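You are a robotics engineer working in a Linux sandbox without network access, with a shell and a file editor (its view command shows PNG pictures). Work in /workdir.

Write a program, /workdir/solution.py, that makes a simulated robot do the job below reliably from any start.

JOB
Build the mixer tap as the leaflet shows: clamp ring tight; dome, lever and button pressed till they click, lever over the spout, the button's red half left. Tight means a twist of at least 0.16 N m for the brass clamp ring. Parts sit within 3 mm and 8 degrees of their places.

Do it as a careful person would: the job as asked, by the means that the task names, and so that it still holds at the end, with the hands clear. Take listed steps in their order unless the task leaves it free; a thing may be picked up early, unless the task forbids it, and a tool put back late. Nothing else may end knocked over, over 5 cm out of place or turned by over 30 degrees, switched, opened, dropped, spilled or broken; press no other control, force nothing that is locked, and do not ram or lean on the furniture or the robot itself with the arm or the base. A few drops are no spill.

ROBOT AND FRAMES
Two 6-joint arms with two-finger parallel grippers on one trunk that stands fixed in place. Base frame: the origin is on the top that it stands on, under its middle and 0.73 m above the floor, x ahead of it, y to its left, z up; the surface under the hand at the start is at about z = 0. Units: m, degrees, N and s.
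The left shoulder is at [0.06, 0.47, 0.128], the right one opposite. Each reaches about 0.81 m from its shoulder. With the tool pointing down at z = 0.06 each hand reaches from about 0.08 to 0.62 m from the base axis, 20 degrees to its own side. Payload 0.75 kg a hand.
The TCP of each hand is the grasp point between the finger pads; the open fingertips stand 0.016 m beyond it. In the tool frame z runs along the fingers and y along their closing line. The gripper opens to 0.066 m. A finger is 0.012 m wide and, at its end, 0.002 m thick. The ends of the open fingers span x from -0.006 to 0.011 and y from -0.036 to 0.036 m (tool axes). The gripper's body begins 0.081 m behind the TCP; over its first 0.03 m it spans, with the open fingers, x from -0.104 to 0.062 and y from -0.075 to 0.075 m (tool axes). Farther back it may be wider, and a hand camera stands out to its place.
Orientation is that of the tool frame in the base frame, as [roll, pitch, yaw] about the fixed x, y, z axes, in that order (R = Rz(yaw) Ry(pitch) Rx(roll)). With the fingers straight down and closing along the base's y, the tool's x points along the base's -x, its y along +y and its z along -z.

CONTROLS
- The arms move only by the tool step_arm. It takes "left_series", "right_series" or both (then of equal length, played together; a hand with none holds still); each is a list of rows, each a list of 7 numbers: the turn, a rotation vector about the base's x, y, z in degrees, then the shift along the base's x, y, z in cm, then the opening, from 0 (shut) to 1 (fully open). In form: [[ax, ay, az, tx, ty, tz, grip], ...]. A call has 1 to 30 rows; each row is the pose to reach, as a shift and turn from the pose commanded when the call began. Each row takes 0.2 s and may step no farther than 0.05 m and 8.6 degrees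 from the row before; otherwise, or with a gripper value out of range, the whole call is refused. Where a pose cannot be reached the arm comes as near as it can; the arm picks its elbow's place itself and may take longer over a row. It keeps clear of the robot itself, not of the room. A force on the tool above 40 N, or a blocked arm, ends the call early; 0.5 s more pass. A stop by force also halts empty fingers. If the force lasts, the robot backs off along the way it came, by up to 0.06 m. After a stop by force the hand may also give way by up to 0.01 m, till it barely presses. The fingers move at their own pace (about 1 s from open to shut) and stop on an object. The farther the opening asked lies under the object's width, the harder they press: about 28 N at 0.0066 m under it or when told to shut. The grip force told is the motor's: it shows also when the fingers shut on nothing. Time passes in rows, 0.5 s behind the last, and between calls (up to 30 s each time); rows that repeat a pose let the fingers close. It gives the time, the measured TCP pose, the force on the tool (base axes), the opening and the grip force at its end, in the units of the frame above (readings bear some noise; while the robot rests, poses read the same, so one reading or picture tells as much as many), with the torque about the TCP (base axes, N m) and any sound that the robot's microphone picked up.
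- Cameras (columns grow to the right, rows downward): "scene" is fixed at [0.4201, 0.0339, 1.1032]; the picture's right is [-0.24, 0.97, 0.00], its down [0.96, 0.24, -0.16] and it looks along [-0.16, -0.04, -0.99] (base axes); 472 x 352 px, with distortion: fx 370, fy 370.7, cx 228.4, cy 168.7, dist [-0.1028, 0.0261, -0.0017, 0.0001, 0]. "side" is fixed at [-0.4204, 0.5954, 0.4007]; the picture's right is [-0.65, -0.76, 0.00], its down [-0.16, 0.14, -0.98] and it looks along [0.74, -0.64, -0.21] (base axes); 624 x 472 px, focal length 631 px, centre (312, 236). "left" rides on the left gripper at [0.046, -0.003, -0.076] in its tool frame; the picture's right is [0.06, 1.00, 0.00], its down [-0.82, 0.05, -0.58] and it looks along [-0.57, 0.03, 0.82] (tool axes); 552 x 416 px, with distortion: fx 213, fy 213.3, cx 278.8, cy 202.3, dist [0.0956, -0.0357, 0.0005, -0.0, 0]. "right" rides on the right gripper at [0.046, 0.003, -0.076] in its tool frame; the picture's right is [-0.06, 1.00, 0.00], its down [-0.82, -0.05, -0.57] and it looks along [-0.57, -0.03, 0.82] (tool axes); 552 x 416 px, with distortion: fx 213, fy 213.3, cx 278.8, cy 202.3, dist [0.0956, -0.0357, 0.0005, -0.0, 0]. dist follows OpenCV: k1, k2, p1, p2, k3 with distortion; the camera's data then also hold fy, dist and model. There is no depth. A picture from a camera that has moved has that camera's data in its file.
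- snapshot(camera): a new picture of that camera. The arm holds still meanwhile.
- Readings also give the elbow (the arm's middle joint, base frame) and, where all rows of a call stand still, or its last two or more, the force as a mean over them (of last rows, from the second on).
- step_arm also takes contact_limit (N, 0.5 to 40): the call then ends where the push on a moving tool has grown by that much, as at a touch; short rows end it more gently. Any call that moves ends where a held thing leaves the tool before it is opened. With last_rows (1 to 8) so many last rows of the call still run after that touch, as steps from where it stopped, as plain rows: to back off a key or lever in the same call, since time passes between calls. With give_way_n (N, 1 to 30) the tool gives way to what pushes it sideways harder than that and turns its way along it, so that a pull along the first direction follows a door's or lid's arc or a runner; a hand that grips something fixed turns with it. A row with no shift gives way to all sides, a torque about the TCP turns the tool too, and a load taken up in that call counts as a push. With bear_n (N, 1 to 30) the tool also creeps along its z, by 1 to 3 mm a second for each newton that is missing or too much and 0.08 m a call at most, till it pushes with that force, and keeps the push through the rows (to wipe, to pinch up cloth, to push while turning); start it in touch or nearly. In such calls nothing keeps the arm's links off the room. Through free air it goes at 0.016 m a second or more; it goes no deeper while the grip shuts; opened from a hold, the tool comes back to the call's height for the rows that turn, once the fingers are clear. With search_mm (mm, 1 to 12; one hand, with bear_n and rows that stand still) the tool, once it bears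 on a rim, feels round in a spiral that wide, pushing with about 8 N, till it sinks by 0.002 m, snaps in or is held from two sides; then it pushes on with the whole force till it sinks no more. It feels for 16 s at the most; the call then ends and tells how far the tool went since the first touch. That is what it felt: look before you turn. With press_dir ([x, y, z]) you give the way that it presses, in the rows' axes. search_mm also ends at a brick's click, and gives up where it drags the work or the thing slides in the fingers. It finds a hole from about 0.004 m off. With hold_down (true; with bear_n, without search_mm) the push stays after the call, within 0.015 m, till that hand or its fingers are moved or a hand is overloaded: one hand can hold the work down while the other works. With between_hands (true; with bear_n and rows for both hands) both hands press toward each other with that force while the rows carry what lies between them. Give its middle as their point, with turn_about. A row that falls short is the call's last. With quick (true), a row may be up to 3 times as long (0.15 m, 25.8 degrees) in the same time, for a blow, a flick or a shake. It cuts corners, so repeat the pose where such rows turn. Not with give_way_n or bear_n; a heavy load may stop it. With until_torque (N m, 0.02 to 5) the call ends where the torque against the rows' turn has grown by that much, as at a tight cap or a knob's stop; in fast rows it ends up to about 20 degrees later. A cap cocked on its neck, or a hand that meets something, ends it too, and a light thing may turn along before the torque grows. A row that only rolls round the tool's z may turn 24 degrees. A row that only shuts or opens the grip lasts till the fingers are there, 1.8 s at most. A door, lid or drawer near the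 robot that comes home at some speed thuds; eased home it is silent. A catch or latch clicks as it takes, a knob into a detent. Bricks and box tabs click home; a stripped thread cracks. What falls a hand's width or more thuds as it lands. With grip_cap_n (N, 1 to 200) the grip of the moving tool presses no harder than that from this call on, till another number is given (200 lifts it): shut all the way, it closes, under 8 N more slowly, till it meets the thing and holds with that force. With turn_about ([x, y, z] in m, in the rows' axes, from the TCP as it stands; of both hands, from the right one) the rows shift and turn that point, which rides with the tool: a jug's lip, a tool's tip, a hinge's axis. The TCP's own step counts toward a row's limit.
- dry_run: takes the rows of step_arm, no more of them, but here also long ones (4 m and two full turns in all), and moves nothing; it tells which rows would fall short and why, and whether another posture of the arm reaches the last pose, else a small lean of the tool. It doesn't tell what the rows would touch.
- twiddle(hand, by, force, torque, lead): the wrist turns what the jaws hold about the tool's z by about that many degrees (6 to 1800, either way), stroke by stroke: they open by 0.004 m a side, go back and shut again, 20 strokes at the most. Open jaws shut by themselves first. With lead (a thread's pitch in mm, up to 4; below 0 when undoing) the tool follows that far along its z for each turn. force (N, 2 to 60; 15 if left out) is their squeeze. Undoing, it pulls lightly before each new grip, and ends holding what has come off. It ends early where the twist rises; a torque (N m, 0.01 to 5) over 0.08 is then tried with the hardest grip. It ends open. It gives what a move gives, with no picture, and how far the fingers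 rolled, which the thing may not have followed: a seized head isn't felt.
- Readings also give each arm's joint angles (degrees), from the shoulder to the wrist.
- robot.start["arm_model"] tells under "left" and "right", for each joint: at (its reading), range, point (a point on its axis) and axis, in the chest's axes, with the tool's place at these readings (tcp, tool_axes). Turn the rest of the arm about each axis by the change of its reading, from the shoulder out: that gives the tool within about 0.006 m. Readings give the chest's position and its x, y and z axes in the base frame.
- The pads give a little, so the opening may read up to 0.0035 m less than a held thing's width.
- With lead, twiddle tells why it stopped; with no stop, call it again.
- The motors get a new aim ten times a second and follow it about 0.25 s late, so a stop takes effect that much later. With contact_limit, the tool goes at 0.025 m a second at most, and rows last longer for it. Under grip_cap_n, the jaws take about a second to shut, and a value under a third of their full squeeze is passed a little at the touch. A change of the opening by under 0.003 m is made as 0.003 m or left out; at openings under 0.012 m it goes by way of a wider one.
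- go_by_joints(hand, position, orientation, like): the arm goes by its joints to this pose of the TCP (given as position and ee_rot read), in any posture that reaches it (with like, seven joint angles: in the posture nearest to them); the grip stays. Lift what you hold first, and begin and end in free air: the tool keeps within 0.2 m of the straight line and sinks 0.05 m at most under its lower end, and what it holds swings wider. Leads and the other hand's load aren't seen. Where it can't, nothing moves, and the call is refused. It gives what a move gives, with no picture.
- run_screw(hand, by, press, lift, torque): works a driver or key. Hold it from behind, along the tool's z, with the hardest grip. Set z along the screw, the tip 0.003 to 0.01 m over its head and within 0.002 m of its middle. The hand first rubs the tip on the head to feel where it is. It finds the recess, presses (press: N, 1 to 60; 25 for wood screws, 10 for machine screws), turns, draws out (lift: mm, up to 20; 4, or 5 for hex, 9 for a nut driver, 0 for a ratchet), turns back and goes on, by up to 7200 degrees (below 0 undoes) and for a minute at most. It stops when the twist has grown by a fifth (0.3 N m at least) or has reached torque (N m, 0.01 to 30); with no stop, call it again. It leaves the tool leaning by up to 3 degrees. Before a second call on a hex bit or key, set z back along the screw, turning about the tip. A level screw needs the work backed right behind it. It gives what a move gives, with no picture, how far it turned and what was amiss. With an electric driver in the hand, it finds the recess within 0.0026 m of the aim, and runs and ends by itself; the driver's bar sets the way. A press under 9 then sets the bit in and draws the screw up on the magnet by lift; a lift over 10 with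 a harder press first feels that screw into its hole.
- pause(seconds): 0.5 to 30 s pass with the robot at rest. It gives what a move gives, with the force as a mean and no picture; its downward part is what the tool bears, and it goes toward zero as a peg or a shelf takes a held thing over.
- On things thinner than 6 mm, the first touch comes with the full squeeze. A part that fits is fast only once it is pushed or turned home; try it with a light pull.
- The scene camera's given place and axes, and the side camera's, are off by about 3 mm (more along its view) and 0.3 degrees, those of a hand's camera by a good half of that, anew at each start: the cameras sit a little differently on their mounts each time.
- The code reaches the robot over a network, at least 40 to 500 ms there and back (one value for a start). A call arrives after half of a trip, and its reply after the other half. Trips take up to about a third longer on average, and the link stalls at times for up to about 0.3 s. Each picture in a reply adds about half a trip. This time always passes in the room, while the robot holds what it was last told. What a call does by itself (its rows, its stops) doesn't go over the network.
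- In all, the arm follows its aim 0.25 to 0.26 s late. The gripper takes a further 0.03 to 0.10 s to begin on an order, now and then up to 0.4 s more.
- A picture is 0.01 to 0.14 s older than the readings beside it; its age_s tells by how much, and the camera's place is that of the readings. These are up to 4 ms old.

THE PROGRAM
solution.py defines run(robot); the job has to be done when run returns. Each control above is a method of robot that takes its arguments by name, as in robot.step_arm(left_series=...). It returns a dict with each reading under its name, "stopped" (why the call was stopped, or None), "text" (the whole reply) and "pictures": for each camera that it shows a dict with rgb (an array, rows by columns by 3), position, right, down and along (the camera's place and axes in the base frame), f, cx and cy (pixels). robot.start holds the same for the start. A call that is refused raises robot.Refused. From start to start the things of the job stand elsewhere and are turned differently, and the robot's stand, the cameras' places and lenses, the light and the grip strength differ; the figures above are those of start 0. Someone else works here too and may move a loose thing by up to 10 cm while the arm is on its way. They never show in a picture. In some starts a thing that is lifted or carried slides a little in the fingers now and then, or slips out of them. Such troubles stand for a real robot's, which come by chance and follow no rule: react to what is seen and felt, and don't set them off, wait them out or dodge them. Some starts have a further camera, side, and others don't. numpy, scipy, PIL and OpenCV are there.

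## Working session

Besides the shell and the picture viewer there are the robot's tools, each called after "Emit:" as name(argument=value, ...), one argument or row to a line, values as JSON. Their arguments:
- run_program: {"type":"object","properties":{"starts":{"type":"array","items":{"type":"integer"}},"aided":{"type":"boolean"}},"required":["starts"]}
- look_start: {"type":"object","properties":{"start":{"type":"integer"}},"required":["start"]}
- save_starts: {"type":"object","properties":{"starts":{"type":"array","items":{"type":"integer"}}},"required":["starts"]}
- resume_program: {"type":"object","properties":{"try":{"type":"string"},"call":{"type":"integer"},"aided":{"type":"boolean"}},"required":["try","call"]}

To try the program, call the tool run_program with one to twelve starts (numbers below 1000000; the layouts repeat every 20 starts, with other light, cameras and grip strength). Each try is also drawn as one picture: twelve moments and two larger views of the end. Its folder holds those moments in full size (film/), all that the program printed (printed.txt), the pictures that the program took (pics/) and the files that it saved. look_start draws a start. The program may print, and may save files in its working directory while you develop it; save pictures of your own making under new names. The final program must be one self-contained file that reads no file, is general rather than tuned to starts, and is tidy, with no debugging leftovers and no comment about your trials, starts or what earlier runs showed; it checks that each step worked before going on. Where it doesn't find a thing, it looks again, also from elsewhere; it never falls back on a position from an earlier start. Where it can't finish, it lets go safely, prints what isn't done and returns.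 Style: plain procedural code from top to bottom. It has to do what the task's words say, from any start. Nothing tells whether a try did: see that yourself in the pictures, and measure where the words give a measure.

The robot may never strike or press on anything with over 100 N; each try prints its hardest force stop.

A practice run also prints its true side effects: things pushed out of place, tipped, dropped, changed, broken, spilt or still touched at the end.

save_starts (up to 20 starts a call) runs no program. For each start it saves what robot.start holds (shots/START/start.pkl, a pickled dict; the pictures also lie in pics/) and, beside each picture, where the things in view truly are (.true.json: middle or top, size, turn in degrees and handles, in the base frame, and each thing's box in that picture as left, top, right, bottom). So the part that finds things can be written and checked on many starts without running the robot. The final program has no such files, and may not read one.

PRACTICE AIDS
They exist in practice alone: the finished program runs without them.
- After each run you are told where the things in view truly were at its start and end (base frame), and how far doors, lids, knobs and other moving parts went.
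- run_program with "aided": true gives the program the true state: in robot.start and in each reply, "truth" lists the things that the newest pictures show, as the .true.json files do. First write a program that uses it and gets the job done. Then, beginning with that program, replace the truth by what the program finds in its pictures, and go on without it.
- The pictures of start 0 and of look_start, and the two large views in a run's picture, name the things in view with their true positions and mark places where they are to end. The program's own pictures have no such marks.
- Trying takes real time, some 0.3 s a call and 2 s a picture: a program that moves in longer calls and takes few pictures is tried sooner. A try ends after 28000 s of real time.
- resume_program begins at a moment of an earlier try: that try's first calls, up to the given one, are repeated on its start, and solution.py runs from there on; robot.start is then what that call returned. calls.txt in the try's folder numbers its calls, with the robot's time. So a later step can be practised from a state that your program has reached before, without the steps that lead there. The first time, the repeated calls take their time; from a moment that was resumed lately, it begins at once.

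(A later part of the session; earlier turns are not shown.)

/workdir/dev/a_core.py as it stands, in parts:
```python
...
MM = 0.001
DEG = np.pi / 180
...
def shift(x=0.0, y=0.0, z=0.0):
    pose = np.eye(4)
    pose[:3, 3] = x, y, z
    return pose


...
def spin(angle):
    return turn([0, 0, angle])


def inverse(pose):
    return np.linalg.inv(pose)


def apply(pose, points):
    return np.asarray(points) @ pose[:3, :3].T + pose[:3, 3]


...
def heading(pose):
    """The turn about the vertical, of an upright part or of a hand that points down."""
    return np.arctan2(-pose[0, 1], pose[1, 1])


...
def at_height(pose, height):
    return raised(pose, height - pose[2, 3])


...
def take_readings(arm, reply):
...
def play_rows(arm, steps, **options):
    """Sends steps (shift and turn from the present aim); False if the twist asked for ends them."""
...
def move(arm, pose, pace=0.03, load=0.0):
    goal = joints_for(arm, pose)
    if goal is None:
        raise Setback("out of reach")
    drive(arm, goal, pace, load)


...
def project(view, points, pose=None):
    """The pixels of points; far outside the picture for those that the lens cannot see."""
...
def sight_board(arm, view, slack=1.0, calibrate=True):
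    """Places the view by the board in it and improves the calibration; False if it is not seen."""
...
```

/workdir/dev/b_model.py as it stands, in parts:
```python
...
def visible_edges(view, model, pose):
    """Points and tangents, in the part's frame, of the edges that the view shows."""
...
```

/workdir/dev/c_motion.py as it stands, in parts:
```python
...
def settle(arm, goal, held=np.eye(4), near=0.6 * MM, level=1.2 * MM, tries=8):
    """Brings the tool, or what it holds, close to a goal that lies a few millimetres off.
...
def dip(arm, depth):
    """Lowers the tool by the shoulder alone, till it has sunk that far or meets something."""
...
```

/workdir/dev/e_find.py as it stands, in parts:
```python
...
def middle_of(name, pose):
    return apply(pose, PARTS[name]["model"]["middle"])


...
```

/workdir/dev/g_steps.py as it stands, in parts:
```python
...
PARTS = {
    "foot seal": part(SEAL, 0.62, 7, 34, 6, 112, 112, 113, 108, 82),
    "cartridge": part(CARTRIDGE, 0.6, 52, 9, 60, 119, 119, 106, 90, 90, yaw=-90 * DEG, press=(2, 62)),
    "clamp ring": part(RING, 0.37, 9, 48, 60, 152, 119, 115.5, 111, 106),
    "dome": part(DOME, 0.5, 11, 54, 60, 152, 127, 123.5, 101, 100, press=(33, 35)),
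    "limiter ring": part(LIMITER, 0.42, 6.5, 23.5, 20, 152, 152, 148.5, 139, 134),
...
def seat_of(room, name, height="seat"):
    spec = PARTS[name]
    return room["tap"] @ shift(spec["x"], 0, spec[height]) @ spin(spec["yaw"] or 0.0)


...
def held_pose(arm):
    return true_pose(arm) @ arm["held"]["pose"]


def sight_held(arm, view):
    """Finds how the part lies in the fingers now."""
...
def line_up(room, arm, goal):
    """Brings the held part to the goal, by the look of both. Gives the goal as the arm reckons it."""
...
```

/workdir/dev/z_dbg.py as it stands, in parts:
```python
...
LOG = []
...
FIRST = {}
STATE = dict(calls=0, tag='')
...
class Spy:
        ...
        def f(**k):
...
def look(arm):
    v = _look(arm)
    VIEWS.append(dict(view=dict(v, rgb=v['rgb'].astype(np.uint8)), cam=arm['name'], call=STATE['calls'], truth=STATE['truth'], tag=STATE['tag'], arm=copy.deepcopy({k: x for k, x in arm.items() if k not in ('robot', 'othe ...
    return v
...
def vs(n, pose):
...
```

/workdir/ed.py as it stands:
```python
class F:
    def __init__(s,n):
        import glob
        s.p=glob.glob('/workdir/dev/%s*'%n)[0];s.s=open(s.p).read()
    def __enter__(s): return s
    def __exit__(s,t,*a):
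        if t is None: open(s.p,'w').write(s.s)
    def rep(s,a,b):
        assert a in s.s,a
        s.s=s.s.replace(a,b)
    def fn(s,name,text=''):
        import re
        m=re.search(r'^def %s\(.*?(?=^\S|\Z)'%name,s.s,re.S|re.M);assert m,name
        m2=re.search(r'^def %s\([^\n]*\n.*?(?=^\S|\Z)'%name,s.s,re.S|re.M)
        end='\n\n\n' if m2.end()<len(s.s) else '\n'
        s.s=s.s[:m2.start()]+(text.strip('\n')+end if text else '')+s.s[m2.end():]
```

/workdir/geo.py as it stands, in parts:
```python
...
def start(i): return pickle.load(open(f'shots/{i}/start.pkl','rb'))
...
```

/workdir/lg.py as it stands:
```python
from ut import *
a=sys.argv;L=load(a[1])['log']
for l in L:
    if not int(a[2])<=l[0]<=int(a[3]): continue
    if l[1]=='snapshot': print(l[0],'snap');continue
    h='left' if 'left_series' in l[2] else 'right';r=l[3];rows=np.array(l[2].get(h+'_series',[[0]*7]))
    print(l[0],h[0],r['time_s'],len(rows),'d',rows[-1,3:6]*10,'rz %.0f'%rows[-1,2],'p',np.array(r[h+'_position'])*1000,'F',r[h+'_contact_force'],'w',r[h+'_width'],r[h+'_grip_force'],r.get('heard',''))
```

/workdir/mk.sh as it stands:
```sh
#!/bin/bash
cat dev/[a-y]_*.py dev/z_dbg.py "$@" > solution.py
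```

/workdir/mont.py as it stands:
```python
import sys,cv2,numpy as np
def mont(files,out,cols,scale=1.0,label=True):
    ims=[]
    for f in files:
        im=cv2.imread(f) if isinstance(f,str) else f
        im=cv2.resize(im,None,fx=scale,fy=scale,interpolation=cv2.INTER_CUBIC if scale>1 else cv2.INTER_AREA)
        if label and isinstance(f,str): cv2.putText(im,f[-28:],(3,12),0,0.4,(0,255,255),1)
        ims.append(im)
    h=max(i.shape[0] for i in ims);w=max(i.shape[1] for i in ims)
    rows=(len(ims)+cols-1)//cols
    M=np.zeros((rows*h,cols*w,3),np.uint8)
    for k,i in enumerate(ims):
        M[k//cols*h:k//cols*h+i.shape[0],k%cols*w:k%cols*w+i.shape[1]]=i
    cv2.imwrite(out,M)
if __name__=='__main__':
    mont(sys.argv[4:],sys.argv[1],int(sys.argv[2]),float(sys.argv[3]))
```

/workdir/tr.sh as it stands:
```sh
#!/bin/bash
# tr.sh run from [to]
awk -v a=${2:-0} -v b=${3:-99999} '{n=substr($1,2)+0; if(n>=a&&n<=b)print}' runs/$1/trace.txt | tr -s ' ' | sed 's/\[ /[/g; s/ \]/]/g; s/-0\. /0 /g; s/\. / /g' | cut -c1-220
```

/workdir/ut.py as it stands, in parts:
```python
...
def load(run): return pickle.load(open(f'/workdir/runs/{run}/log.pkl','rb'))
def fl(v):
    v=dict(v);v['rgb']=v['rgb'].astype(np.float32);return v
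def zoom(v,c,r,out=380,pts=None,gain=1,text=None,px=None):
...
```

View /workdir/v/m.png

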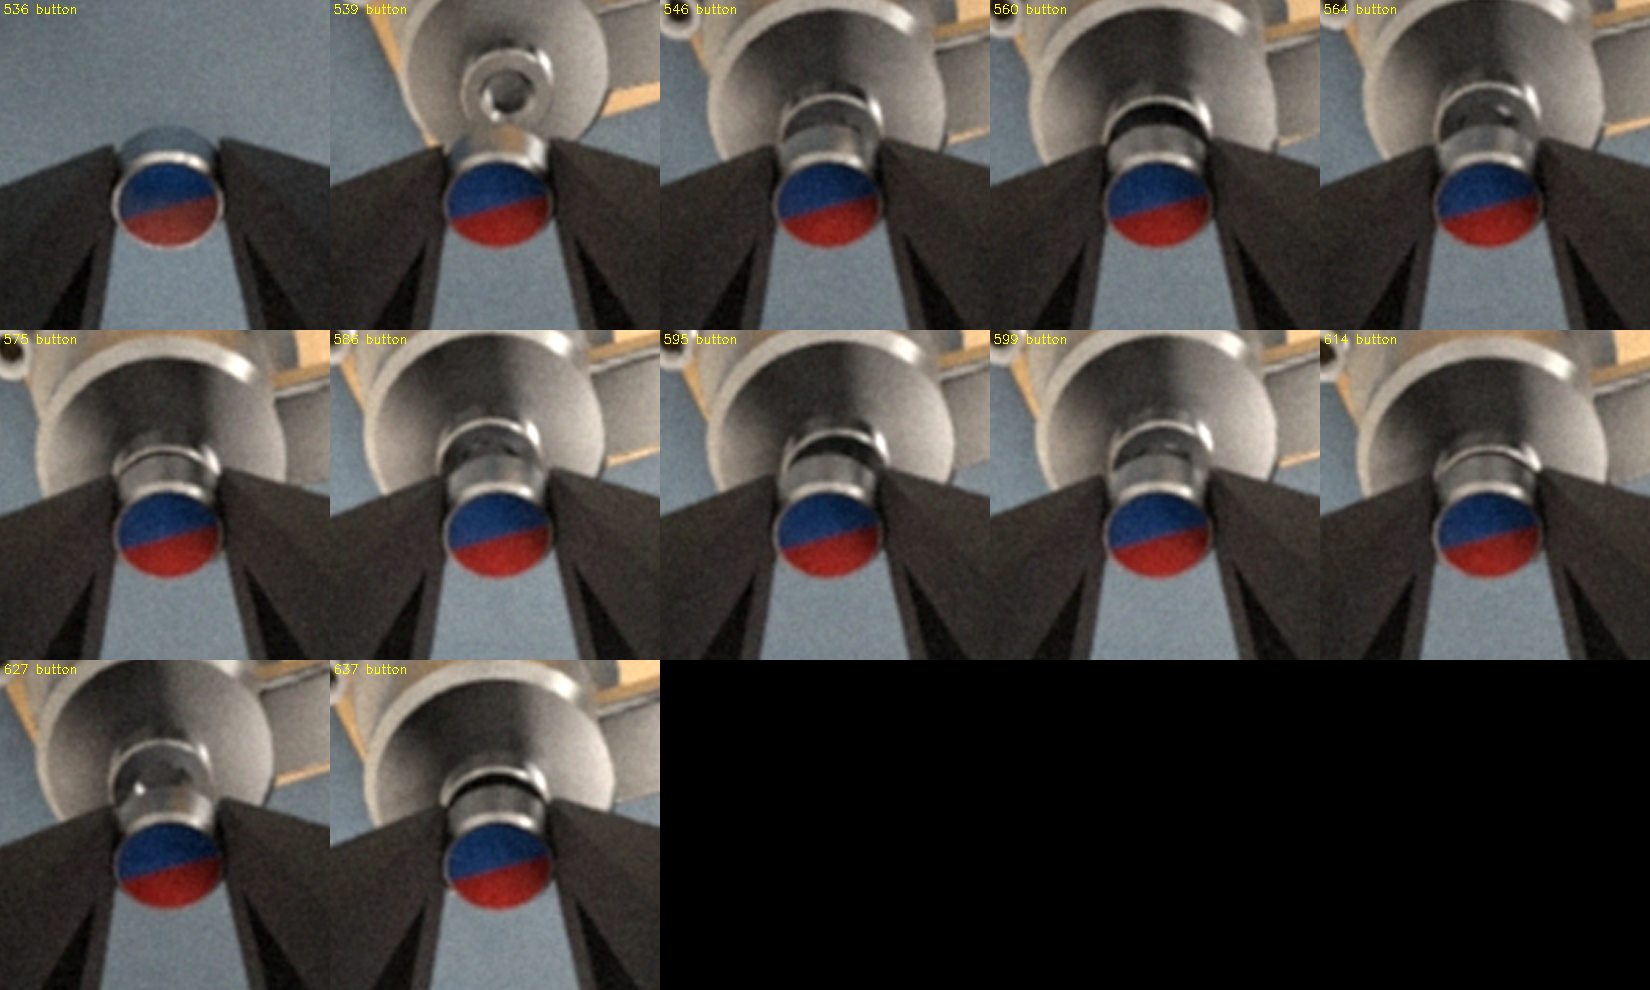

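```bash
cd /workdir && python3 lg.py 019_start66 546 625 | cut -c1-150; ./tr.sh 019_start66 720 3800 | grep -E "sunk|on tap|pressed|SETB|>>" | cut -c1-120 | head -40; ./tr.sh 019_start61 536 600 | cut -c1-130; python3 lg.py 019_start61 556 584 | cut -c1-150
```

```text
546 snap
547 r 733.9 1 d [-1.4  0.7 -0. ] rz 0 p [192.   46.6 185.4] F [-0.2, 1.3, -0.5] w 0.0166 32.9 
548 r 734.9 2 d [  0.1   1.6 -13.4] rz 0 p [191.5  48.3 183.5] F [0.3, 3.4, 1.2] w 0.0166 33.0 
549 r 735.9 1 d [-0.2 -0.7 -0.1] rz -0 p [191.2  46.5 184.3] F [-1.1, -5.5, -3.2] w 0.0166 33.0 
550 r 736.7 1 d [0.2 0.7 0.1] rz 0 p [190.9  46.9 185.2] F [-0.9, -3.6, -1.4] w 0.0166 32.9 
551 r 737.5 1 d [ 1.7 -0.  -3.1] rz -0 p [191.6  47.9 183.3] F [-0.9, -5.1, -1.0] w 0.0166 32.9 
552 r 738.3 1 d [-0.4 -1.8 -0.2] rz -0 p [191.5  46.2 182.1] F [-0.4, -4.9, -1.6] w 0.0166 33.1 
553 r 739.1 1 d [0.5 2.  0.2] rz 0 p [192.2  47.1 182.8] F [-0.4, -1.6, -0.1] w 0.0166 33.4 
554 r 739.9 1 d [-1.4  0.3 -0.1] rz 0 p [191.9  48.4 183. ] F [-0.1, 1.8, 0.8] w 0.0166 33.2 
555 r 740.9 2 d [ 0.1  0.3 -2.9] rz -0 p [192.2  48.5 180.1] F [1.4, 2.6, 2.6] w 0.0166 33.0 
556 r 741.9 2 d [ 0.   0.2 -2. ] rz 0 p [192.1  48.1 179.6] F [-0.9, -5.2, -0.5] w 0.0166 33.0 
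557 r 742.9 2 d [ 0.   0.2 -2. ] rz -0 p [192.1  48.1 179.6] F [-0.7, -5.4, 1.8] w 0.0166 33.1 
558 r 743.9 2 d [ 0.   0.2 -2. ] rz 0 p [192.2  48.1 179.6] F [-0.1, -2.7, 2.5] w 0.0166 33.0 
559 r 744.9 2 d [ 0.   0.2 -2. ] rz 0 p [192.2  48.1 179.6] F [-0.5, -5.1, 5.3] w 0.0166 32.6 
560 snap
561 r 746.3 3 d [-1.9 -4.4 15.6] rz -0 p [190.1  46.2 178.8] F [-0.6, 1.4, -0.1] w 0.0166 33.1 
562 r 747.1 1 d [2.3 1.  4.9] rz -0 p [192.3  46.9 179.2] F [0.5, 4.2, 0.3] w 0.0166 33.1 
563 r 747.9 1 d [-1.9  0.1  4.2] rz 1 p [191.8  47.9 184. ] F [1.0, 5.0, 1.2] w 0.0166 32.9 
564 snap
565 r 748.9 1 d [-0.2 -0.7 -0.1] rz -1 p [191.3  47.3 185.1] F [1.7, 5.7, 1.0] w 0.0166 32.4 
566 r 749.9 2 d [  0.3   1.3 -10.8] rz -0 p [191.   46.8 184.6] F [1.5, 3.0, 1.2] w 0.0166 32.8 
567 r 750.7 1 d [ 1.5 -0.2 -1.1] rz 0 p [191.1  46.8 184.6] F [-0.6, -0.7, -0.5] w 0.0166 33.5 
568 r 751.5 1 d [ 0.   0.1 -1.1] rz -0 p [191.1  47.3 184.4] F [-0.4, 2.5, 1.9] w 0.0166 32.9 
569 r 752.5 2 d [ 0.1  0.2 -2. ] rz -0 p [191.5  46.  182.2] F [-0.9, -4.0, -2.3] w 0.0166 32.8 
570 r 753.5 2 d [ 0.1  0.3 -2.7] rz 0 p [191.8  47.2 182.4] F [0.2, 0.9, 1.6] w 0.0166 33.2 
571 r 754.5 2 d [ 0.1  0.2 -2. ] rz -0 p [192.4  46.9 179.2] F [-0.1, -3.7, -0.5] w 0.0166 33.2 
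572 r 755.5 2 d [ 0.   0.2 -2. ] rz 0 p [192.4  46.9 179.1] F [-0.1, -0.9, 2.2] w 0.0166 32.8 
573 r 756.5 2 d [ 0.   0.2 -2. ] rz 0 p [191.3  47.2 176.2] F [-0.8, -5.5, 1.7] w 0.0166 33.1 
574 r 757.7 3 d [ 0.1  0.5 -5. ] rz 0 p [191.4  47.6 176.1] F [-0.7, -3.4, 10.7] w 0.0166 32.7 
575 snap
576 r 760.5 10 d [ -4.2  -3.4 -17.3] rz 0 p [191.7  47.  175.8] F [1.8, 3.0, 21.9] w 0.0166 32.6 
577 r 761.7 3 d [-1.1 -0.4 -4.7] rz 0 p [191.8  46.9 175.8] F [1.8, 0.3, 20.2] w 0.0166 33.3 
578 r 762.9 3 d [-1.1 -0.4 -4.5] rz 0 p [191.8  46.8 175.8] F [1.3, -2.8, 22.3] w 0.0166 32.7 
579 r 764.1 3 d [-1.1 -0.5 -4.5] rz 0 p [192.3  46.6 175.9] F [1.3, -0.7, 24.9] w 0.0166 33.2 
580 r 765.3 3 d [-1.3 -0.4 -4.4] rz 0 p [192.3  46.3 175.9] F [1.7, -3.6, 26.4] w 0.0166 32.7 
581 r 766.7 3 d [-1.3 -0.4 -4.5] rz 0 p [192.4  46.1 175.8] F [2.1, -3.4, 31.0] w 0.0166 33.1 
582 r 768.0 3 d [11.1  3.3 47.9] rz -0 p [192.2  46.4 176. ] F [-1.1, -1.0, 2.8] w 0.0166 33.2 
583 r 769.0 2 d [-1.1  0.7 13.4] rz 1 p [192.2  47.6 176.4] F [0.0, 1.0, 0.2] w 0.0166 32.9 
584 r 769.8 1 d [-0.2 -0.9  6.7] rz -0 p [191.8  47.5 181.2] F [1.0, 4.6, 1.1] w 0.0166 32.8 
585 r 770.6 1 d [-0.1 -0.3  1.9] rz -0 p [191.3  47.7 183. ] F [1.4, 3.8, 0.3] w 0.0166 33.1 
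586 snap
587 r 771.6 1 d [ 2.  -0.5  0.1] rz -0 p [193.5  47.1 184.2] F [1.2, 4.7, 1.4] w 0.0166 32.9 
588 r 773.6 7 d [  0.4   1.6 -13.3] rz -0 p [193.7  47.  181.4] F [-0.2, 1.7, 0.7] w 0.0166 33.2 
589 r 774.6 2 d [ 0.1  0.2 -2. ] rz -0 p [193.7  46.2 181.4] F [0.3, 0.7, 1.6] w 0.0166 32.9 
590 r 775.6 2 d [ 0.1  0.2 -2. ] rz -0 p [193.6  45.7 181.2] F [-2.1, -4.6, -2.8] w 0.0166 33.3 
591 r 776.6 2 d [ 0.1  0.3 -2.4] rz 0 p [193.7  46.1 179.8] F [-1.2, -3.1, -1.1] w 0.0166 33.5 
592 r 777.6 2 d [ 0.1  0.2 -2. ] rz 0 p [194.   47.1 179.6] F [-1.8, -2.8, 1.4] w 0.0166 33.3 
593 r 778.6 2 d [ 0.1  0.2 -2. ] rz 0 p [193.9  47.  179.4] F [-0.7, -0.4, 4.0] w 0.0166 33.0 
594 r 779.4 1 d [ 0.   0.1 -0.6] rz -0 p [194.   47.3 179.4] F [-1.0, -1.5, 7.3] w 0.0166 33.1 
595 snap
596 r 780.8 3 d [-1.9 -1.8 18.2] rz 1 p [193.   47.  180.4] F [1.2, 3.1, -1.0] w 0.0166 32.1 
597 r 781.6 1 d [-0.  -0.2  3. ] rz -0 p [192.1  47.6 180.4] F [0.1, 1.5, -0.7] w 0.0166 33.3 
598 r 782.4 1 d [ 1.4 -0.7  3. ] rz -0 p [193.1  47.3 182.8] F [0.2, 3.2, -0.1] w 0.0166 32.7 
599 snap
600 r 783.5 1 d [-3.4 -0.9 -0.3] rz -0 p [191.4  46.8 184.3] F [-0.2, 3.7, -0.4] w 0.0166 33.0 
601 r 784.2 1 d [0.4 1.5 0.2] rz -0 p [190.5  47.5 185.2] F [1.7, 5.2, 0.9] w 0.0166 32.6 
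602 r 785.2 2 d [  1.5   0.9 -10.1] rz -0 p [191.2  47.5 184.5] F [-1.1, -3.4, -1.9] w 0.0166 32.6 
603 r 786.0 1 d [-0.   0.1 -1.2] rz 0 p [192.5  47.5 184.5] F [0.7, 2.9, 1.0] w 0.0166 33.2 
604 r 786.8 1 d [-1.4 -0.3 -1.2] rz 0 p [191.2  47.8 183.8] F [0.0, 0.3, 0.2] w 0.0166 33.3 
605 r 787.6 1 d [ 1.1 -0.3  0. ] rz -0 p [191.5  47.  182.6] F [-0.4, 2.7, 1.5] w 0.0166 33.9 
606 r 788.6 2 d [ 0.1  0.2 -2. ] rz -0 p [191.7  47.  182.6] F [0.8, 1.8, 0.0] w 0.0166 33.3 
607 r 789.7 2 d [ 0.1  0.2 -2. ] rz 0 p [191.5  46.  182.1] F [-0.8, -4.0, -1.5] w 0.0166 32.8 
608 r 790.7 2 d [ 0.1  0.2 -2. ] rz -0 p [191.6  46.3 181.1] F [-0.4, -2.5, -1.1] w 0.0166 32.7 
609 r 791.7 2 d [ 0.1  0.2 -2. ] rz -0 p [191.7  46.5 180.3] F [0.1, 0.1, 0.8] w 0.0166 32.4 
610 r 792.7 2 d [ 0.1  0.2 -2. ] rz 0 p [192.3  46.3 176.9] F [-0.1, -2.3, -0.4] w 0.0166 33.2 
611 r 793.7 2 d [ 0.1  0.3 -2.7] rz -0 p [192.3  46.9 176.2] F [-0.4, 0.4, 1.7] w 0.0166 33.0 
612 r 794.6 1 d [ 0.   0.2 -1.6] rz -0 p [192.5  46.9 176. ] F [-0.1, -2.2, 2.9] w 0.0166 32.7 
613 r 795.4 1 d [ 0.   0.1 -1.4] rz 0 p [192.6  46.9 176. ] F [-1.2, -5.6, 5.0] w 0.0166 32.9 
614 snap
615 r 797.4 6 d [ -0.5  -3.2 -11.5] rz -0 p [192.7  46.9 175.9] F [-0.1, 0.5, 16.4] w 0.0166 33.3 
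616 r 798.6 3 d [-0.6 -0.7 -4.7] rz 0 p [192.8  46.7 175.8] F [1.5, 1.2, 18.3] w 0.0166 32.9 
617 r 799.8 3 d [-0.6 -0.6 -4.6] rz 0 p [193.2  46.1 175.6] F [0.4, -1.1, 18.9] w 0.0166 33.1 
618 r 801.0 3 d [-0.8 -0.4 -4.8] rz 0 p [193.2  46.  175.6] F [0.2, -0.8, 21.0] w 0.0166 33.7 
619 r 802.2 3 d [-0.8 -0.5 -4.5] rz 0 p [193.3  46.  175.5] F [0.9, -1.8, 22.4] w 0.0166 33.0 
620 r 803.4 3 d [-0.8 -0.6 -4.6] rz 0 p [193.3  45.9 175.5] F [1.5, 1.0, 29.4] w 0.0166 33.1 
621 r 804.6 3 d [-0.8 -0.6 -4.5] rz 0 p [193.4  45.9 175.3] F [1.0, -1.7, 27.6] w 0.0166 32.5 
622 r 805.8 3 d [-0.8 -0.7 -4.7] rz 0 p [193.4  45.8 175.2] F [0.9, -1.8, 33.1] w 0.0166 33.0 
623 r 807.0 3 d [ 7.6  4.7 48.3] rz -1 p [192.9  46.1 175.2] F [-0.3, 0.0, 8.1] w 0.0166 33.2 
624 r 808.2 3 d [ 1.   1.9 12.4] rz -0 p [192.8  47.1 178.2] F [-0.2, -1.7, -2.0] w 0.0166 32.8 
625 r 809.2 2 d [-1.7  0.3 11.2] rz 1 p [193.   49.2 184.9] F [1.1, 4.7, 1.1] w 0.0166 32.7 
[763] sunk 0.1633
[784] sunk 0.1636
[804] sunk 0.1633
[867] sunk 0.1662
[927] SETBACK button it does not go in
[980] sunk 0.1619
[1000] sunk 0.1634
[1029] sunk 0.1618
[1058] >> step_arm stopped in row 3 (right hand): the force on the tool passed its limit at 42 N (the readings are from 
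[1058] SETBACK button stopped in row 3 (right hand): the force on the tool passed its limit at 42 N (the readings are fr
[1110] sunk 0.1625
[1143] sunk 0.1636
[1172] sunk 0.1639
[1275] SETBACK button it does not go in
[1316] sunk 0.1617
[1341] sunk 0.1633
[1366] sunk 0.162
[1387] sunk 0.1616
[1411] sunk 0.1617
[1437] sunk 0.1626
[1466] sunk 0.1627
[1504] sunk 0.1647
[1530] sunk 0.1631
[1534] SETBACK button it does not go in
[1579] sunk 0.1653
[1607] sunk 0.1623
[1636] sunk 0.1645
[1659] sunk 0.1611
[1685] sunk 0.165
[1708] >> step_arm stopped in row 3 (right hand): the force on the tool passed its limit at 42 N (the readings are from 
[1708] SETBACK button stopped in row 3 (right hand): the force on the tool passed its limit at 42 N (the readings are fr
[1760] sunk 0.1644
[1782] sunk 0.1651
[1801] sunk 0.1621
[1833] sunk 0.1653
[1854] >> step_arm stopped in row 3 (right hand): the force on the tool passed its limit at 40 N (the readings are from 
[1854] SETBACK button stopped in row 3 (right hand): the force on the tool passed its limit at 40 N (the readings are fr
[1907] sunk 0.1627
[1932] sunk 0.1624
[1957] sunk 0.1657
[536] held 0.543 [0.2 0.1 0.8 -0.3 0.3 0.3] ERR [1.9 0.7 -0.3] yaw 0 | true [-2 1 165.] tilt 2
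[536] dip 0.1648 4.7
[542] held 0.552 [0.3 0.3 0.7 -0.3 0.5 0.5] ERR [2.4 0.4 -0.] yaw 0 | true [-2 0 171.5] tilt 1
[542] guide 0.446 [0.7 -0.1] ERR [0.8 0 0.] yaw -0 | true [0 0 135.] tilt 0
[557] held 0.509 [0.2 0.2 0.8 -0.3 0.5 0.7] ERR [2.2 0.9 -0.1] yaw 1 | true [-1 0 163.5] tilt 2
[557] dip 0.1634 5.4
[566] sunk 0.1591
[568] plan left 1.32 lean 15.0 yaws 90.0 90.0
[572] on tap 0.781 0.684 [0.5 -0.1 1.3 0 0 -2.1] ERR [0.5 -0.1 -0.7] yaw -0 | true [0 0 161.] tilt 0
[572] plan left 0.782 lean 10.0 yaws -45.0 -45.0
[583] >> step_arm heard: snap
[585] pressed 0.1632 3
[586] STEP waste rod
[586] plan right 0.4 lean 0.0 yaws 45.0 45.0
[589] plan right 0.0267 lean 0.0 yaws 45.0 45.0
[591] inspect waste rod 0.0 0.845 0.4 tilt 0.0236 ERR [-1.4 -1.2 -0.] yaw 0 | true [80 -200 4.] tilt 0
[591] SETBACK waste rod no hand can get at it
[592] plan right 0.0671 lean 0.0 yaws -15.0 -15.0
[594] plan right 0.233 lean 0.0 yaws -15.0 -15.0
[596] inspect waste rod 0.0 0.886 0.34 tilt 0.0328 ERR [-3.3 0.7 -0.] yaw 0 | true [80 -200 4.] tilt 0
[596] SETBACK waste rod no hand can get at it
[597] plan right 0.0 lean 0.0 yaws 45.0 45.0
[599] plan right 0.0082 lean 0.0 yaws 45.0 45.0
556 r 862.9 1 d [ 0.1  0.2 -1.9] rz -0 p [384.7  42.4 183.1] F [-1.8, -3.4, 5.4] w 0.0165 27.9 
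557 snap
558 r 866.3 10 d [ -9.3  -2.7 -17. ] rz -0 p [384.9  42.3 182.9] F [4.5, 4.7, 15.7] w 0.0165 28.2 
559 r 868.0 4 d [-2.5 -0.9 -7.2] rz -0 p [384.9  42.1 182.8] F [3.6, 3.3, 18.6] w 0.0167 28.2 
560 r 869.6 4 d [-2.6 -0.9 -7. ] rz -0 p [383.3  40.6 181.2] F [5.2, 5.1, 20.5] w 0.0167 27.9 
561 r 870.7 1 d [ 0.7  0.9 -1.7] rz -0 p [383.3  40.7 181.2] F [3.5, 2.8, 20.5] w 0.0167 28.0 
562 r 872.4 4 d [-2.  -0.4 -6.9] rz -0 p [382.1  39.4 180.3] F [1.1, -1.5, 21.6] w 0.0167 28.3 
563 r 874.0 4 d [-1.6  0.  -7.8] rz -0 p [381.   38.8 179.6] F [-0.9, -5.1, 23.7] w 0.0165 28.0 
564 r 875.8 4 d [-1.3  0.  -7.6] rz -0 p [380.7  38.2 179.2] F [-3.6, -8.6, 26.6] w 0.0165 28.4 
565 r 877.4 4 d [-1.5  0.  -7.3] rz -0 p [380.6  38.2 179. ] F [-3.5, -7.8, 31.3] w 0.0167 27.3 
566 r 878.8 3 d [13.6 -0.3 66.6] rz -0 p [381.   37.7 179.2] F [-2.3, -3.0, 2.6] w 0.0165 28.5 
567 r 881.1 2 d [0. 0. 0.] rz 0 p [380.6  37.9 179.3] F [-0.7, -0.7, -1.7] w 0.0286 0.1 
568 r 882.3 2 d [-0.5  0.7 23.3] rz 0 p [379.7  37.4 201.8] F [-2.7, -4.6, -2.1] w 0.0286 0.1 
569 r 883.9 3 d [-2.  -2.2 78.1] rz -0 p [379.9  39.8 264.2] F [1.1, 2.6, 0.9] w 0.066 0.1 
570 r 888.9 21 d [ -57.6 -478.3  -13.4] rz -35 p [ 323.4 -440.1  272.3] F [2.5, 0.6, 2.0] w 0.066 0.0 
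571 l 892.9 16 d [  59.3 -378.3  -53.3] rz 95 p [381.5  64.1 211.5] F [-3.8, 3.4, -1.9] w 0.066 0.1 
572 snap
573 l 898.1 18 d [  2.  -15.7   0.2] rz -131 p [386.1  47.8 212.2] F [-3.0, 4.2, -1.9] w 0.0035 0.0 
574 l 899.3 2 d [0. 0. 0.] rz 0 p [386.2  47.9 212.5] F [-3.0, 4.5, -2.6] w 0.0035 0.1 
575 l 900.3 1 d [-2.7  0.8 -4.5] rz 0 p [385.2  46.1 196.8] F [4.2, -5.6, 1.8] w 0.0035 0.0 
576 snap
577 l 902.3 2 d [ -0.1   0.1 -14.7] rz -0 p [384.2  47.7 194.7] F [-1.4, 1.5, 0.3] w 0.0035 0.1 
578 l 903.4 1 d [ 1.7 -2.2  0.5] rz 0 p [385.4  45.9 193.9] F [0.9, -0.8, 1.4] w 0.0035 0.0 
579 l 904.5 1 d [-0.8  1.1 -0.3] rz 0 p [384.9  46.6 193.8] F [-2.0, 1.4, -0.4] w 0.0035 0.1 
580 l 905.7 2 d [ 0.3 -0.4 -3.3] rz 0 p [384.7  46.6 193.4] F [1.3, -1.0, 1.2] w 0.0035 0.0 
581 l 907.1 2 d [ 0.2 -0.2 -2. ] rz -0 p [384.9  46.3 192.2] F [-0.8, 2.2, 3.5] w 0.0035 0.1 
582 l 908.5 3 d [ 0.4 -0.5 -5.1] rz 0 p [385.3  46.2 192.1] F [-2.1, 3.1, 7.1] w 0.0035 0.1 
583 l 910.6 6 d [ -3.4   4.1 -10.6] rz -0 p [384.9  46.8 191.2] F [4.3, -4.6, 16.9] w 0.0035 0.0 snap
584 l 912.1 3 d [ 3.7 -2.3 19.9] rz -0 p [385.   46.7 191.4] F [0.0, -0.9, 6.3] w 0.0035 0.3 
```

```bash
cd /workdir && cat > solution.py <<'E'
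def run(robot):
    def t(r):
        r = robot.snapshot(camera='right')
        return [(x['centre'], x['foot_top_z'], x['tilt']) for x in r['truth'] if 'button' in x['name']]
    print(t(robot), robot.start['right_position'], robot.start['right_contact_force'])
    r = robot.step_arm(right_series=[[0]*7]*3, bear_n=4, search_mm=4)
    print([l for l in r['text'].split('\n') if not l.startswith(('left','right','chest'))], r['right_position'], r['right_contact_force'])
    print(t(robot))
E
```

```text
(no output)
```

Emit:
resume_program(
  try="019_start66",
  call=595,
  aided=true,
)

```text
start 66: the program ran to its end; ended at 791 s after 3 calls; force stops 0; side effects: mt lever is still touched; mt button is still touched; picture: runs/020_start66/film.png
truly, at the start (base frame, m): rubber foot seal middle [0.238, 0.424, 0.004], turned 43.0 degrees; tap cartridge middle [0.253, 0.278, 0.031], turned 7.0 degrees; red limiter ring middle [0.23, 0.216, 0.005], turned 20.0 degrees; pop-up waste rod middle [0.265, -0.15, 0.049], turned -90.0 degrees; brass clamp ring middle [0.316, 0.006, 0.01], turned -116.0 degrees; chrome dome middle [-0.082, -0.077, 0.018], turned 41.0 degrees; tap lever middle [0.204, -0.343, 0.015], turned 42.0 degrees; hot and cold button middle [0.072, -0.226, 0.007], turned -122.0 degrees; mixer tap leaflet middle [0.481, 0.087, 0.133], turned -90.0 degrees
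truly, at the end (base frame, m): rubber foot seal middle [0.185, 0.05, 0.086], turned -15.0 degrees; tap cartridge middle [0.187, 0.049, 0.121], turned -90.0 degrees; red limiter ring middle [0.186, 0.049, 0.139], turned -10.0 degrees; pop-up waste rod middle [0.265, -0.15, 0.049], turned -90.0 degrees; brass clamp ring middle [0.185, 0.05, 0.116], turned -136.0 degrees; chrome dome middle [0.185, 0.05, 0.118], turned 9.0 degrees; tap lever middle [0.154, 0.05, 0.15], turned -92.0 degrees; hot and cold button middle [0.185, 0.048, 0.169], turned -91.0 degrees; mixer tap leaflet middle [0.481, 0.087, 0.133], turned -90.0 degrees
[([0.187, 0.051, 0.171], [0.164, 0.179], 1)] [0.1939, 0.0474, 0.1796] [0.4, -0.6, 6.5]
['time_s: 790.7', 'the right tool went since the first touch: [-0.0021, -0.0035, -0.0033]', 'stopped in row 3 (right hand): it sank and bears again, or is held from two sides; the commanded pose is now the measured one'] [0.1919, 0.0436, 0.1761] [-1.8, -2.2, -0.7]
[([0.185, 0.048, 0.169], [0.161, 0.176], 2)]
```

```bash
cd /workdir && cat >> dev/z_dbg.py <<'E'
def revive(robot, run, call):
    """the room as it was at a snapshot call (or STEP) of an earlier run"""
    L = pickle.load(open('/workdir/runs/%s/log.pkl' % run, 'rb'))
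    name, (c0, room) = max(((n, x) for n, x in L['rooms'].items() if x[0] <= call), key=lambda x: x[1][0])
    for V in L['views']:
        for t in V['truth'] or []: FIRST.setdefault(t['name'], t)
        if c0 < V['call'] <= call and 'arm' in V:
            room['arms'][V['cam'] == 'right'] = V['arm']; room['arms'][V['cam'] != 'right']['parked'] = True
    for arm in room['arms']:
        arm.update(robot=robot, tap=room['tap']); take_readings(arm, dict(robot.start, heard=''))
    STATE.update(room=room, calls=0, tag=name)
    return room
E
python3 - <<'E'
from ed import F
with F('z_') as f:
    f.rep("            STATE['calls'] += 1\n","            STATE['calls'] += 1\n            if STATE['calls'] > 1100: raise SystemExit('too many calls')\n")
E
cat > x1.py <<'E'
def main(robot):
    room = revive(robot, RUN, CALL)
    arm = [a for a in room['arms'] if a['held']][0]; held = arm['held']; name = held['name']; spec = PARTS[name]
    goal = seat_of(room, name)
    if spec['yaw'] is None: goal = goal @ spin(heading(held_pose(arm)) - heading(goal))
    for x, y in OFFS:
        settle(arm, at_height(held_pose(arm), spec['gate'] + 0.006), held['pose'], 2 * MM, 2 * MM)
        aim = line_up(room, arm, shift(x * MM, y * MM) @ at_height(goal, spec["gate"] + 0.003))
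        dip(arm, held_pose(arm)[2, 3] - max(spec["release"], spec["gate"] - 0.0055))
        sight_held(arm, look(arm)); a = vs(name, held_pose(arm)).split('|')[1]; t0 = LOG[-1][3]['time_s']
        r = robot.step_arm(**{arm['name'] + '_series': [[0] * 7] * 3}, bear_n=4, search_mm=4)
        take_readings(arm, r); arm['lag'] = np.zeros(6)
        sight_held(arm, look(arm))
        print((x, y), a, '->', vs(name, held_pose(arm)).split('|')[1], 'est %.1f' % (held_pose(arm)[2, 3] / MM), '%.0fs' % (r['time_s'] - t0), [l[-27:] if 'since' in l else l[30:70] for l in r['text'].split('\n') if not l.startswith(('left', 'right', 'chest', 'time'))], r[arm['name'] + '_contact_force'])
E
echo "RUN,CALL,OFFS='019_start66',595,[(0,0),(2,0),(-2,0),(0,2),(0,-2),(3,2),(-2,-3),(0,0)]" > x0.py; ./mk.sh x0.py x1.py; ./tr.sh 019_start66 126 345 | grep -E "dip|sunk" | tr '\n' ' ';  ./tr.sh 019_start66 240 345 | grep -E "held" | cut -c1-120
```

```text
[160] dip 0.1165 6.8 [177] dip 0.1168 7.3 [187] dip 0.1141 -0.1 [188] sunk 0.1141 [255] dip 0.1295 4.6 [270] dip 0.1296 4.5 [272] dip 0.1296 4.5 [281] dip 0.1287 6.3 [293] dip 0.1259 5.8 [310] dip 0.1235 5.1 [311] sunk 0.1234 [324] dip 0.1265 4.6 [337] dip 0.1178 -0.2 [243] held 0.833 [-2 -3.5 -0.8 -5.4 2.9 -0.] ERR [1.8 -3.7 -1.3] yaw 0 | true [-267 -129 42.5] tilt 1
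[246] held 0.703 [0.1 0 0.1 0.1 0 -0.] ERR [-1.4 -1 1.4] yaw 0 | true [2 0 171.] tilt 6
[251] held 0.716 [0.2 0.1 -0.1 0.3 -0.1 -0.] ERR [-0.8 -1.5 1.5] yaw 0 | true [1 3 129.] tilt 5
[255] held 0.677 [0.1 0 -0.1 0 0.2 -0.] ERR [-1.6 -1.6 1.2] yaw 0 | true [2 2 128.5] tilt 4
[257] held 0.656 [0.2 0 -0.2 0 0.2 -0.] ERR [-1.4 -1.3 1.] yaw 0 | true [1 1 130.5] tilt 4
[270] held 0.738 [0.2 0.1 0.1 0 0.2 -0.] ERR [-1.3 -1.2 1.4] yaw 0 | true [2 3 128.5] tilt 5
[271] held 0.73 [0.4 0.2 0.1 0.2 0 -0.] ERR [-1.3 -0.9 1.5] yaw 0 | true [2 3 128.5] tilt 5
[272] held 0.73 [0.3 0.2 0.1 0.1 0.1 -0.] ERR [-1.2 -1.1 1.4] yaw 0 | true [2 3 128.5] tilt 5
[274] held 0.724 [0.2 0 0 0 0.4 -0.] ERR [-1.4 -1.9 1.3] yaw 0 | true [3 2 128.5] tilt 5
[281] held 0.629 [0.3 0.1 -0.2 -0.1 0.2 0.] ERR [-0.5 -1.6 0.7] yaw 0 | true [-3 4 128.] tilt 3
[286] held 0.651 [0.2 0.1 0 0 0.4 -0.] ERR [-0.8 -1.7 1.] yaw 0 | true [0 3 131.] tilt 4
[293] held 1.0 [1 0.5 -1.9 -0.8 1.7 -0.] ERR [-0.3 -0.8 -0.3] yaw 0 | true [3 3 126.] tilt 0
[298] held 0.667 [0.7 0.4 0.3 -0.7 1.2 0.] ERR [-0.3 -1.3 1.5] yaw 0 | true [0 3 133.] tilt 1
[310] held 1.0 [1 0.5 -2.1 -0.8 1.7 -0.] ERR [-0.3 -0.7 -1.1] yaw 0 | true [1 1 124.5] tilt 1
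[314] held 0.854 [0.8 0.4 0 -0.6 1.4 -0.] ERR [-0.7 -0.5 0.9] yaw 0 | true [1 0 134.] tilt 0
[324] held 0.917 [1.6 0.9 -1.3 -0.7 1 -0.] ERR [0.3 -0.2 -0.3] yaw 0 | true [2 4 126.5] tilt 0
[327] held 0.75 [0.8 0.3 0.2 -0.5 1.4 -0.] ERR [-0.7 -1.1 1.1] yaw 0 | true [2 1 132.] tilt 0
[337] held 1.0 [1 0.4 -2.2 -0.8 1.7 -0.1] ERR [-0.1 -1 -1.2] yaw 0 | true [0 0 119.] tilt 2
```

Emit:
resume_program(
  try="019_start66",
  call=595,
  aided=true,
)

```text
start 66: the program crashed; ended at 791 s after 13 calls; force stops 0; side effects: mt button is still touched; picture: runs/021_start66/film.png
truly, at the start (base frame, m): rubber foot seal middle [0.238, 0.424, 0.004], turned 43.0 degrees; tap cartridge middle [0.253, 0.278, 0.031], turned 7.0 degrees; red limiter ring middle [0.23, 0.216, 0.005], turned 20.0 degrees; pop-up waste rod middle [0.265, -0.15, 0.049], turned -90.0 degrees; brass clamp ring middle [0.316, 0.006, 0.01], turned -116.0 degrees; chrome dome middle [-0.082, -0.077, 0.018], turned 41.0 degrees; tap lever middle [0.204, -0.343, 0.015], turned 42.0 degrees; hot and cold button middle [0.072, -0.226, 0.007], turned -122.0 degrees; mixer tap leaflet middle [0.481, 0.087, 0.133], turned -90.0 degrees
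truly, at the end (base frame, m): pop-up waste rod middle [0.265, -0.15, 0.049], turned -90.0 degrees; chrome dome middle [0.185, 0.05, 0.118], turned 9.0 degrees; tap lever middle [0.154, 0.051, 0.15], turned -90.0 degrees; hot and cold button middle [0.185, 0.051, 0.17], turned -91.0 degrees; mixer tap leaflet middle [0.481, 0.087, 0.133], turned -90.0 degrees
Traceback (most recent call last):
  File "solution.py", line 1819, in run
    try: main(Spy(robot))
         ~~~~^^^^^^^^^^^^
  File "solution.py", line 1855, in main
    sight_held(arm, look(arm)); a = vs(name, held_pose(arm)).split('|')[1]; t0 = LOG[-1][3]['time_s']
                                                                                 ~~~~~~~~~~^^^^^^^^^^
KeyError: 'time_s'
```

```bash
cd /workdir && sed -i "s/LOG\[-1\]\[3\]/LOG[-2][3]/" x1.py && ./mk.sh x0.py x1.py && cat > ov.py <<'E'
"""ov.py run calls... : held/fitted pose overlays (pose of the next view's arm state)"""
from ut import *
L=load(sys.argv[1]);Vs=[v for v in L['views'] if 'arm' in v];ims=[]
for c in map(int,sys.argv[2:]):
    i=[k for k,v in enumerate(Vs) if v['call']==c][0];v=fl(Vs[i]['view']);h=Vs[i+1]['arm']['held'] or Vs[i]['arm']['held']
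    m=PARTS[h['name']]['model'];P=v['tool']@h['pose'];e=visible_edges(v,m,P)[0]
    ims.append(zoom(v,middle_of(h['name'],P),.045,420,gain=1.3,pts=[apply(P,e)],text='%d n=%d'%(c,len(e))))
mont(ims,'v/m.png',3,1)
E
python3 ov.py 019_start66 243 251 293
```

```text
(no output)
```

View /workdir/v/m.png

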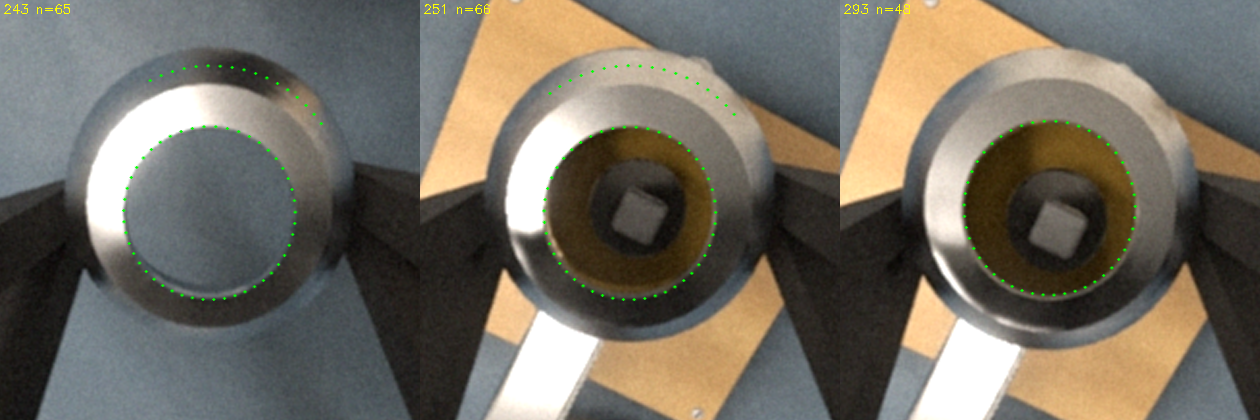

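Emit:
resume_program(
  try="019_start66",
  call=595,
  aided=true,
)

```text
start 66: the program ran to its end; ended at 1009 s after 140 calls; force stops 0; side effects: mt lever is still touched; mt button is still touched; picture: runs/022_start66/film.png
truly, at the start (base frame, m): rubber foot seal middle [0.238, 0.424, 0.004], turned 43.0 degrees; tap cartridge middle [0.253, 0.278, 0.031], turned 7.0 degrees; red limiter ring middle [0.23, 0.216, 0.005], turned 20.0 degrees; pop-up waste rod middle [0.265, -0.15, 0.049], turned -90.0 degrees; brass clamp ring middle [0.316, 0.006, 0.01], turned -116.0 degrees; chrome dome middle [-0.082, -0.077, 0.018], turned 41.0 degrees; tap lever middle [0.204, -0.343, 0.015], turned 42.0 degrees; hot and cold button middle [0.072, -0.226, 0.007], turned -122.0 degrees; mixer tap leaflet middle [0.481, 0.087, 0.133], turned -90.0 degrees
truly, at the end (base frame, m): pop-up waste rod middle [0.265, -0.15, 0.049], turned -90.0 degrees; chrome dome middle [0.185, 0.05, 0.118], turned 9.0 degrees; tap lever middle [0.154, 0.051, 0.15], turned -90.0 degrees; hot and cold button middle [0.189, 0.05, 0.174], turned -89.0 degrees; mixer tap leaflet middle [0.481, 0.087, 0.133], turned -90.0 degrees
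(0, 0)  true [  1.   1. 161.] tilt 2 ->  true [  0.   2. 162.] tilt 5 est 162.1 16s [': [-0.0006, 0.0018, 0.0003]', ' it sank and bears again, or is held fro'] [-0.3, -2.8, 2.4]
(2, 0)  true [  1.   2. 164.] tilt 4 ->  true [  1.   2. 162.] tilt 1 est 163.3 14s ['[-0.0001, -0.0002, -0.0023]', ' it sank and bears again, or is held fro'] [0.3, -1.5, 4.6]
(-2, 0)  true [  1.  -0. 162.] tilt 1 ->  true [  0.   1. 162.] tilt 5 est 161.7 17s [': [-0.0007, 0.0014, 0.0001]'] [1.4, 5.2, 8.5]
(0, 2)  true [ -1.    1.  164.5] tilt 2 ->  true [ -5.  -2. 165.] tilt 1 est 164.9 17s ['[-0.0034, -0.0031, -0.0004]'] [4.1, 6.0, 8.1]
(0, -2)  true [ -1.  -1. 164.] tilt 1 ->  true [ 15.  -8. 165.] tilt 0 est 164.6 8s [': [0.0154, -0.0072, 0.0001]', ''] [-1.2, -5.9, 3.3]
(3, 2)  true [  2.   3. 165.] tilt 5 ->  true [  2.    7.  165.5] tilt 4 est 165.6 17s [' [-0.0003, 0.0034, -0.0001]'] [0.3, -1.9, 4.2]
(-2, -3)  true [ -2.   -2.  165.5] tilt 2 ->  true [ -2.  -6. 165.] tilt 1 est 164.8 17s ['[-0.0003, -0.0039, -0.0013]'] [0.2, 5.7, 6.5]
(0, 0)  true [  0.    1.  166.5] tilt 2 ->  true [  4.   -0.  167.5] tilt 2 est 167.2 17s [': [0.0047, -0.0014, 0.0009]'] [-2.1, -4.2, 3.1]
```

```bash
cd /workdir && cat > x1.py <<'E'
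def jiggle(arm, angle):
    axis = arm["read"][:3, 2]
    play_rows(arm, [np.r_[0, 0, 0, k * angle * axis] for k in (1, 1, 0, -1, -1, 0, 1, 1, 0, -1, -1, 0)])
def main(robot):
    room = revive(robot, RUN, CALL)
    arm = [a for a in room['arms'] if a['held']][0]; held = arm['held']; name = held['name']; spec = PARTS[name]
    goal = seat_of(room, name)
    if spec['yaw'] is None: goal = goal @ spin(heading(held_pose(arm)) - heading(goal))
    for x, y in OFFS:
        move(arm, at_height(held_pose(arm), spec['gate'] + 0.008) @ inverse(held['pose']), 0.005)
        settle(arm, at_height(goal, spec['gate'] + 0.006), held['pose'], 2 * MM, 2 * MM)
        aim = line_up(room, arm, shift(x * MM, y * MM) @ at_height(goal, spec["gate"] + 0.003))
        dip(arm, held_pose(arm)[2, 3] - max(spec["release"], spec["gate"] - 0.0055))
        sight_held(arm, look(arm)); a = vs(name, held_pose(arm)).split('|')[1]; p = arm['push']
        jiggle(arm, ANG * DEG); p2 = arm['push']
        dip(arm, held_pose(arm)[2, 3] - max(spec["release"], spec["gate"] - 0.0055))
        sight_held(arm, look(arm))
        print((x, y), a, p, p2, '->', vs(name, held_pose(arm)).split('|')[1], 'est %.1f' % (held_pose(arm)[2, 3] / MM), arm['push'])
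E
echo "RUN,CALL,ANG,OFFS='019_start66',595,8,[(0,0),(1,0),(-1,0),(0,1),(0,-1),(2,0),(-2,0),(0,2),(0,-2),(-1,-1),(0,0)]" > x0.py; ./mk.sh x0.py x1.py
cat > t1.py <<'E'
from ut import *
def ring(r,z): a=np.arange(0,360,10)*DEG;return np.c_[r*np.cos(a),r*np.sin(a),0*a+z]*MM
ims=[]
for run,calls in (('019_start72',None),('019_start61',None)):
    L=load(run);room=L['rooms']['lever'][1];c0=L['rooms']['limiter ring'][0];c1=L['rooms']['lever'][0]
    for V in L['views']:
        if c0<V['call']<=c1 and 'arm' in V:
            v=fl(V['view']);P=room['tap']@shift(0,0,.1)
            u=project(v,apply(P,[0,0,.02]))
            if not(40<u[0]<510 and 40<u[1]<380) or not sight_board(V['arm'],v,calibrate=False):continue
            ims.append(zoom(v,apply(P,[0,0,.02]),.04,400,gain=1.3,pts=[apply(P,np.vstack([ring(14.7,35),ring(20.8,35)])),apply(P,ring(27,28)),apply(P,ring(27,0))],text=V['call']))
print(len(ims));mont(ims[:8],'v/m.png',4,1)
E
python3 t1.py
```

```text
8
```

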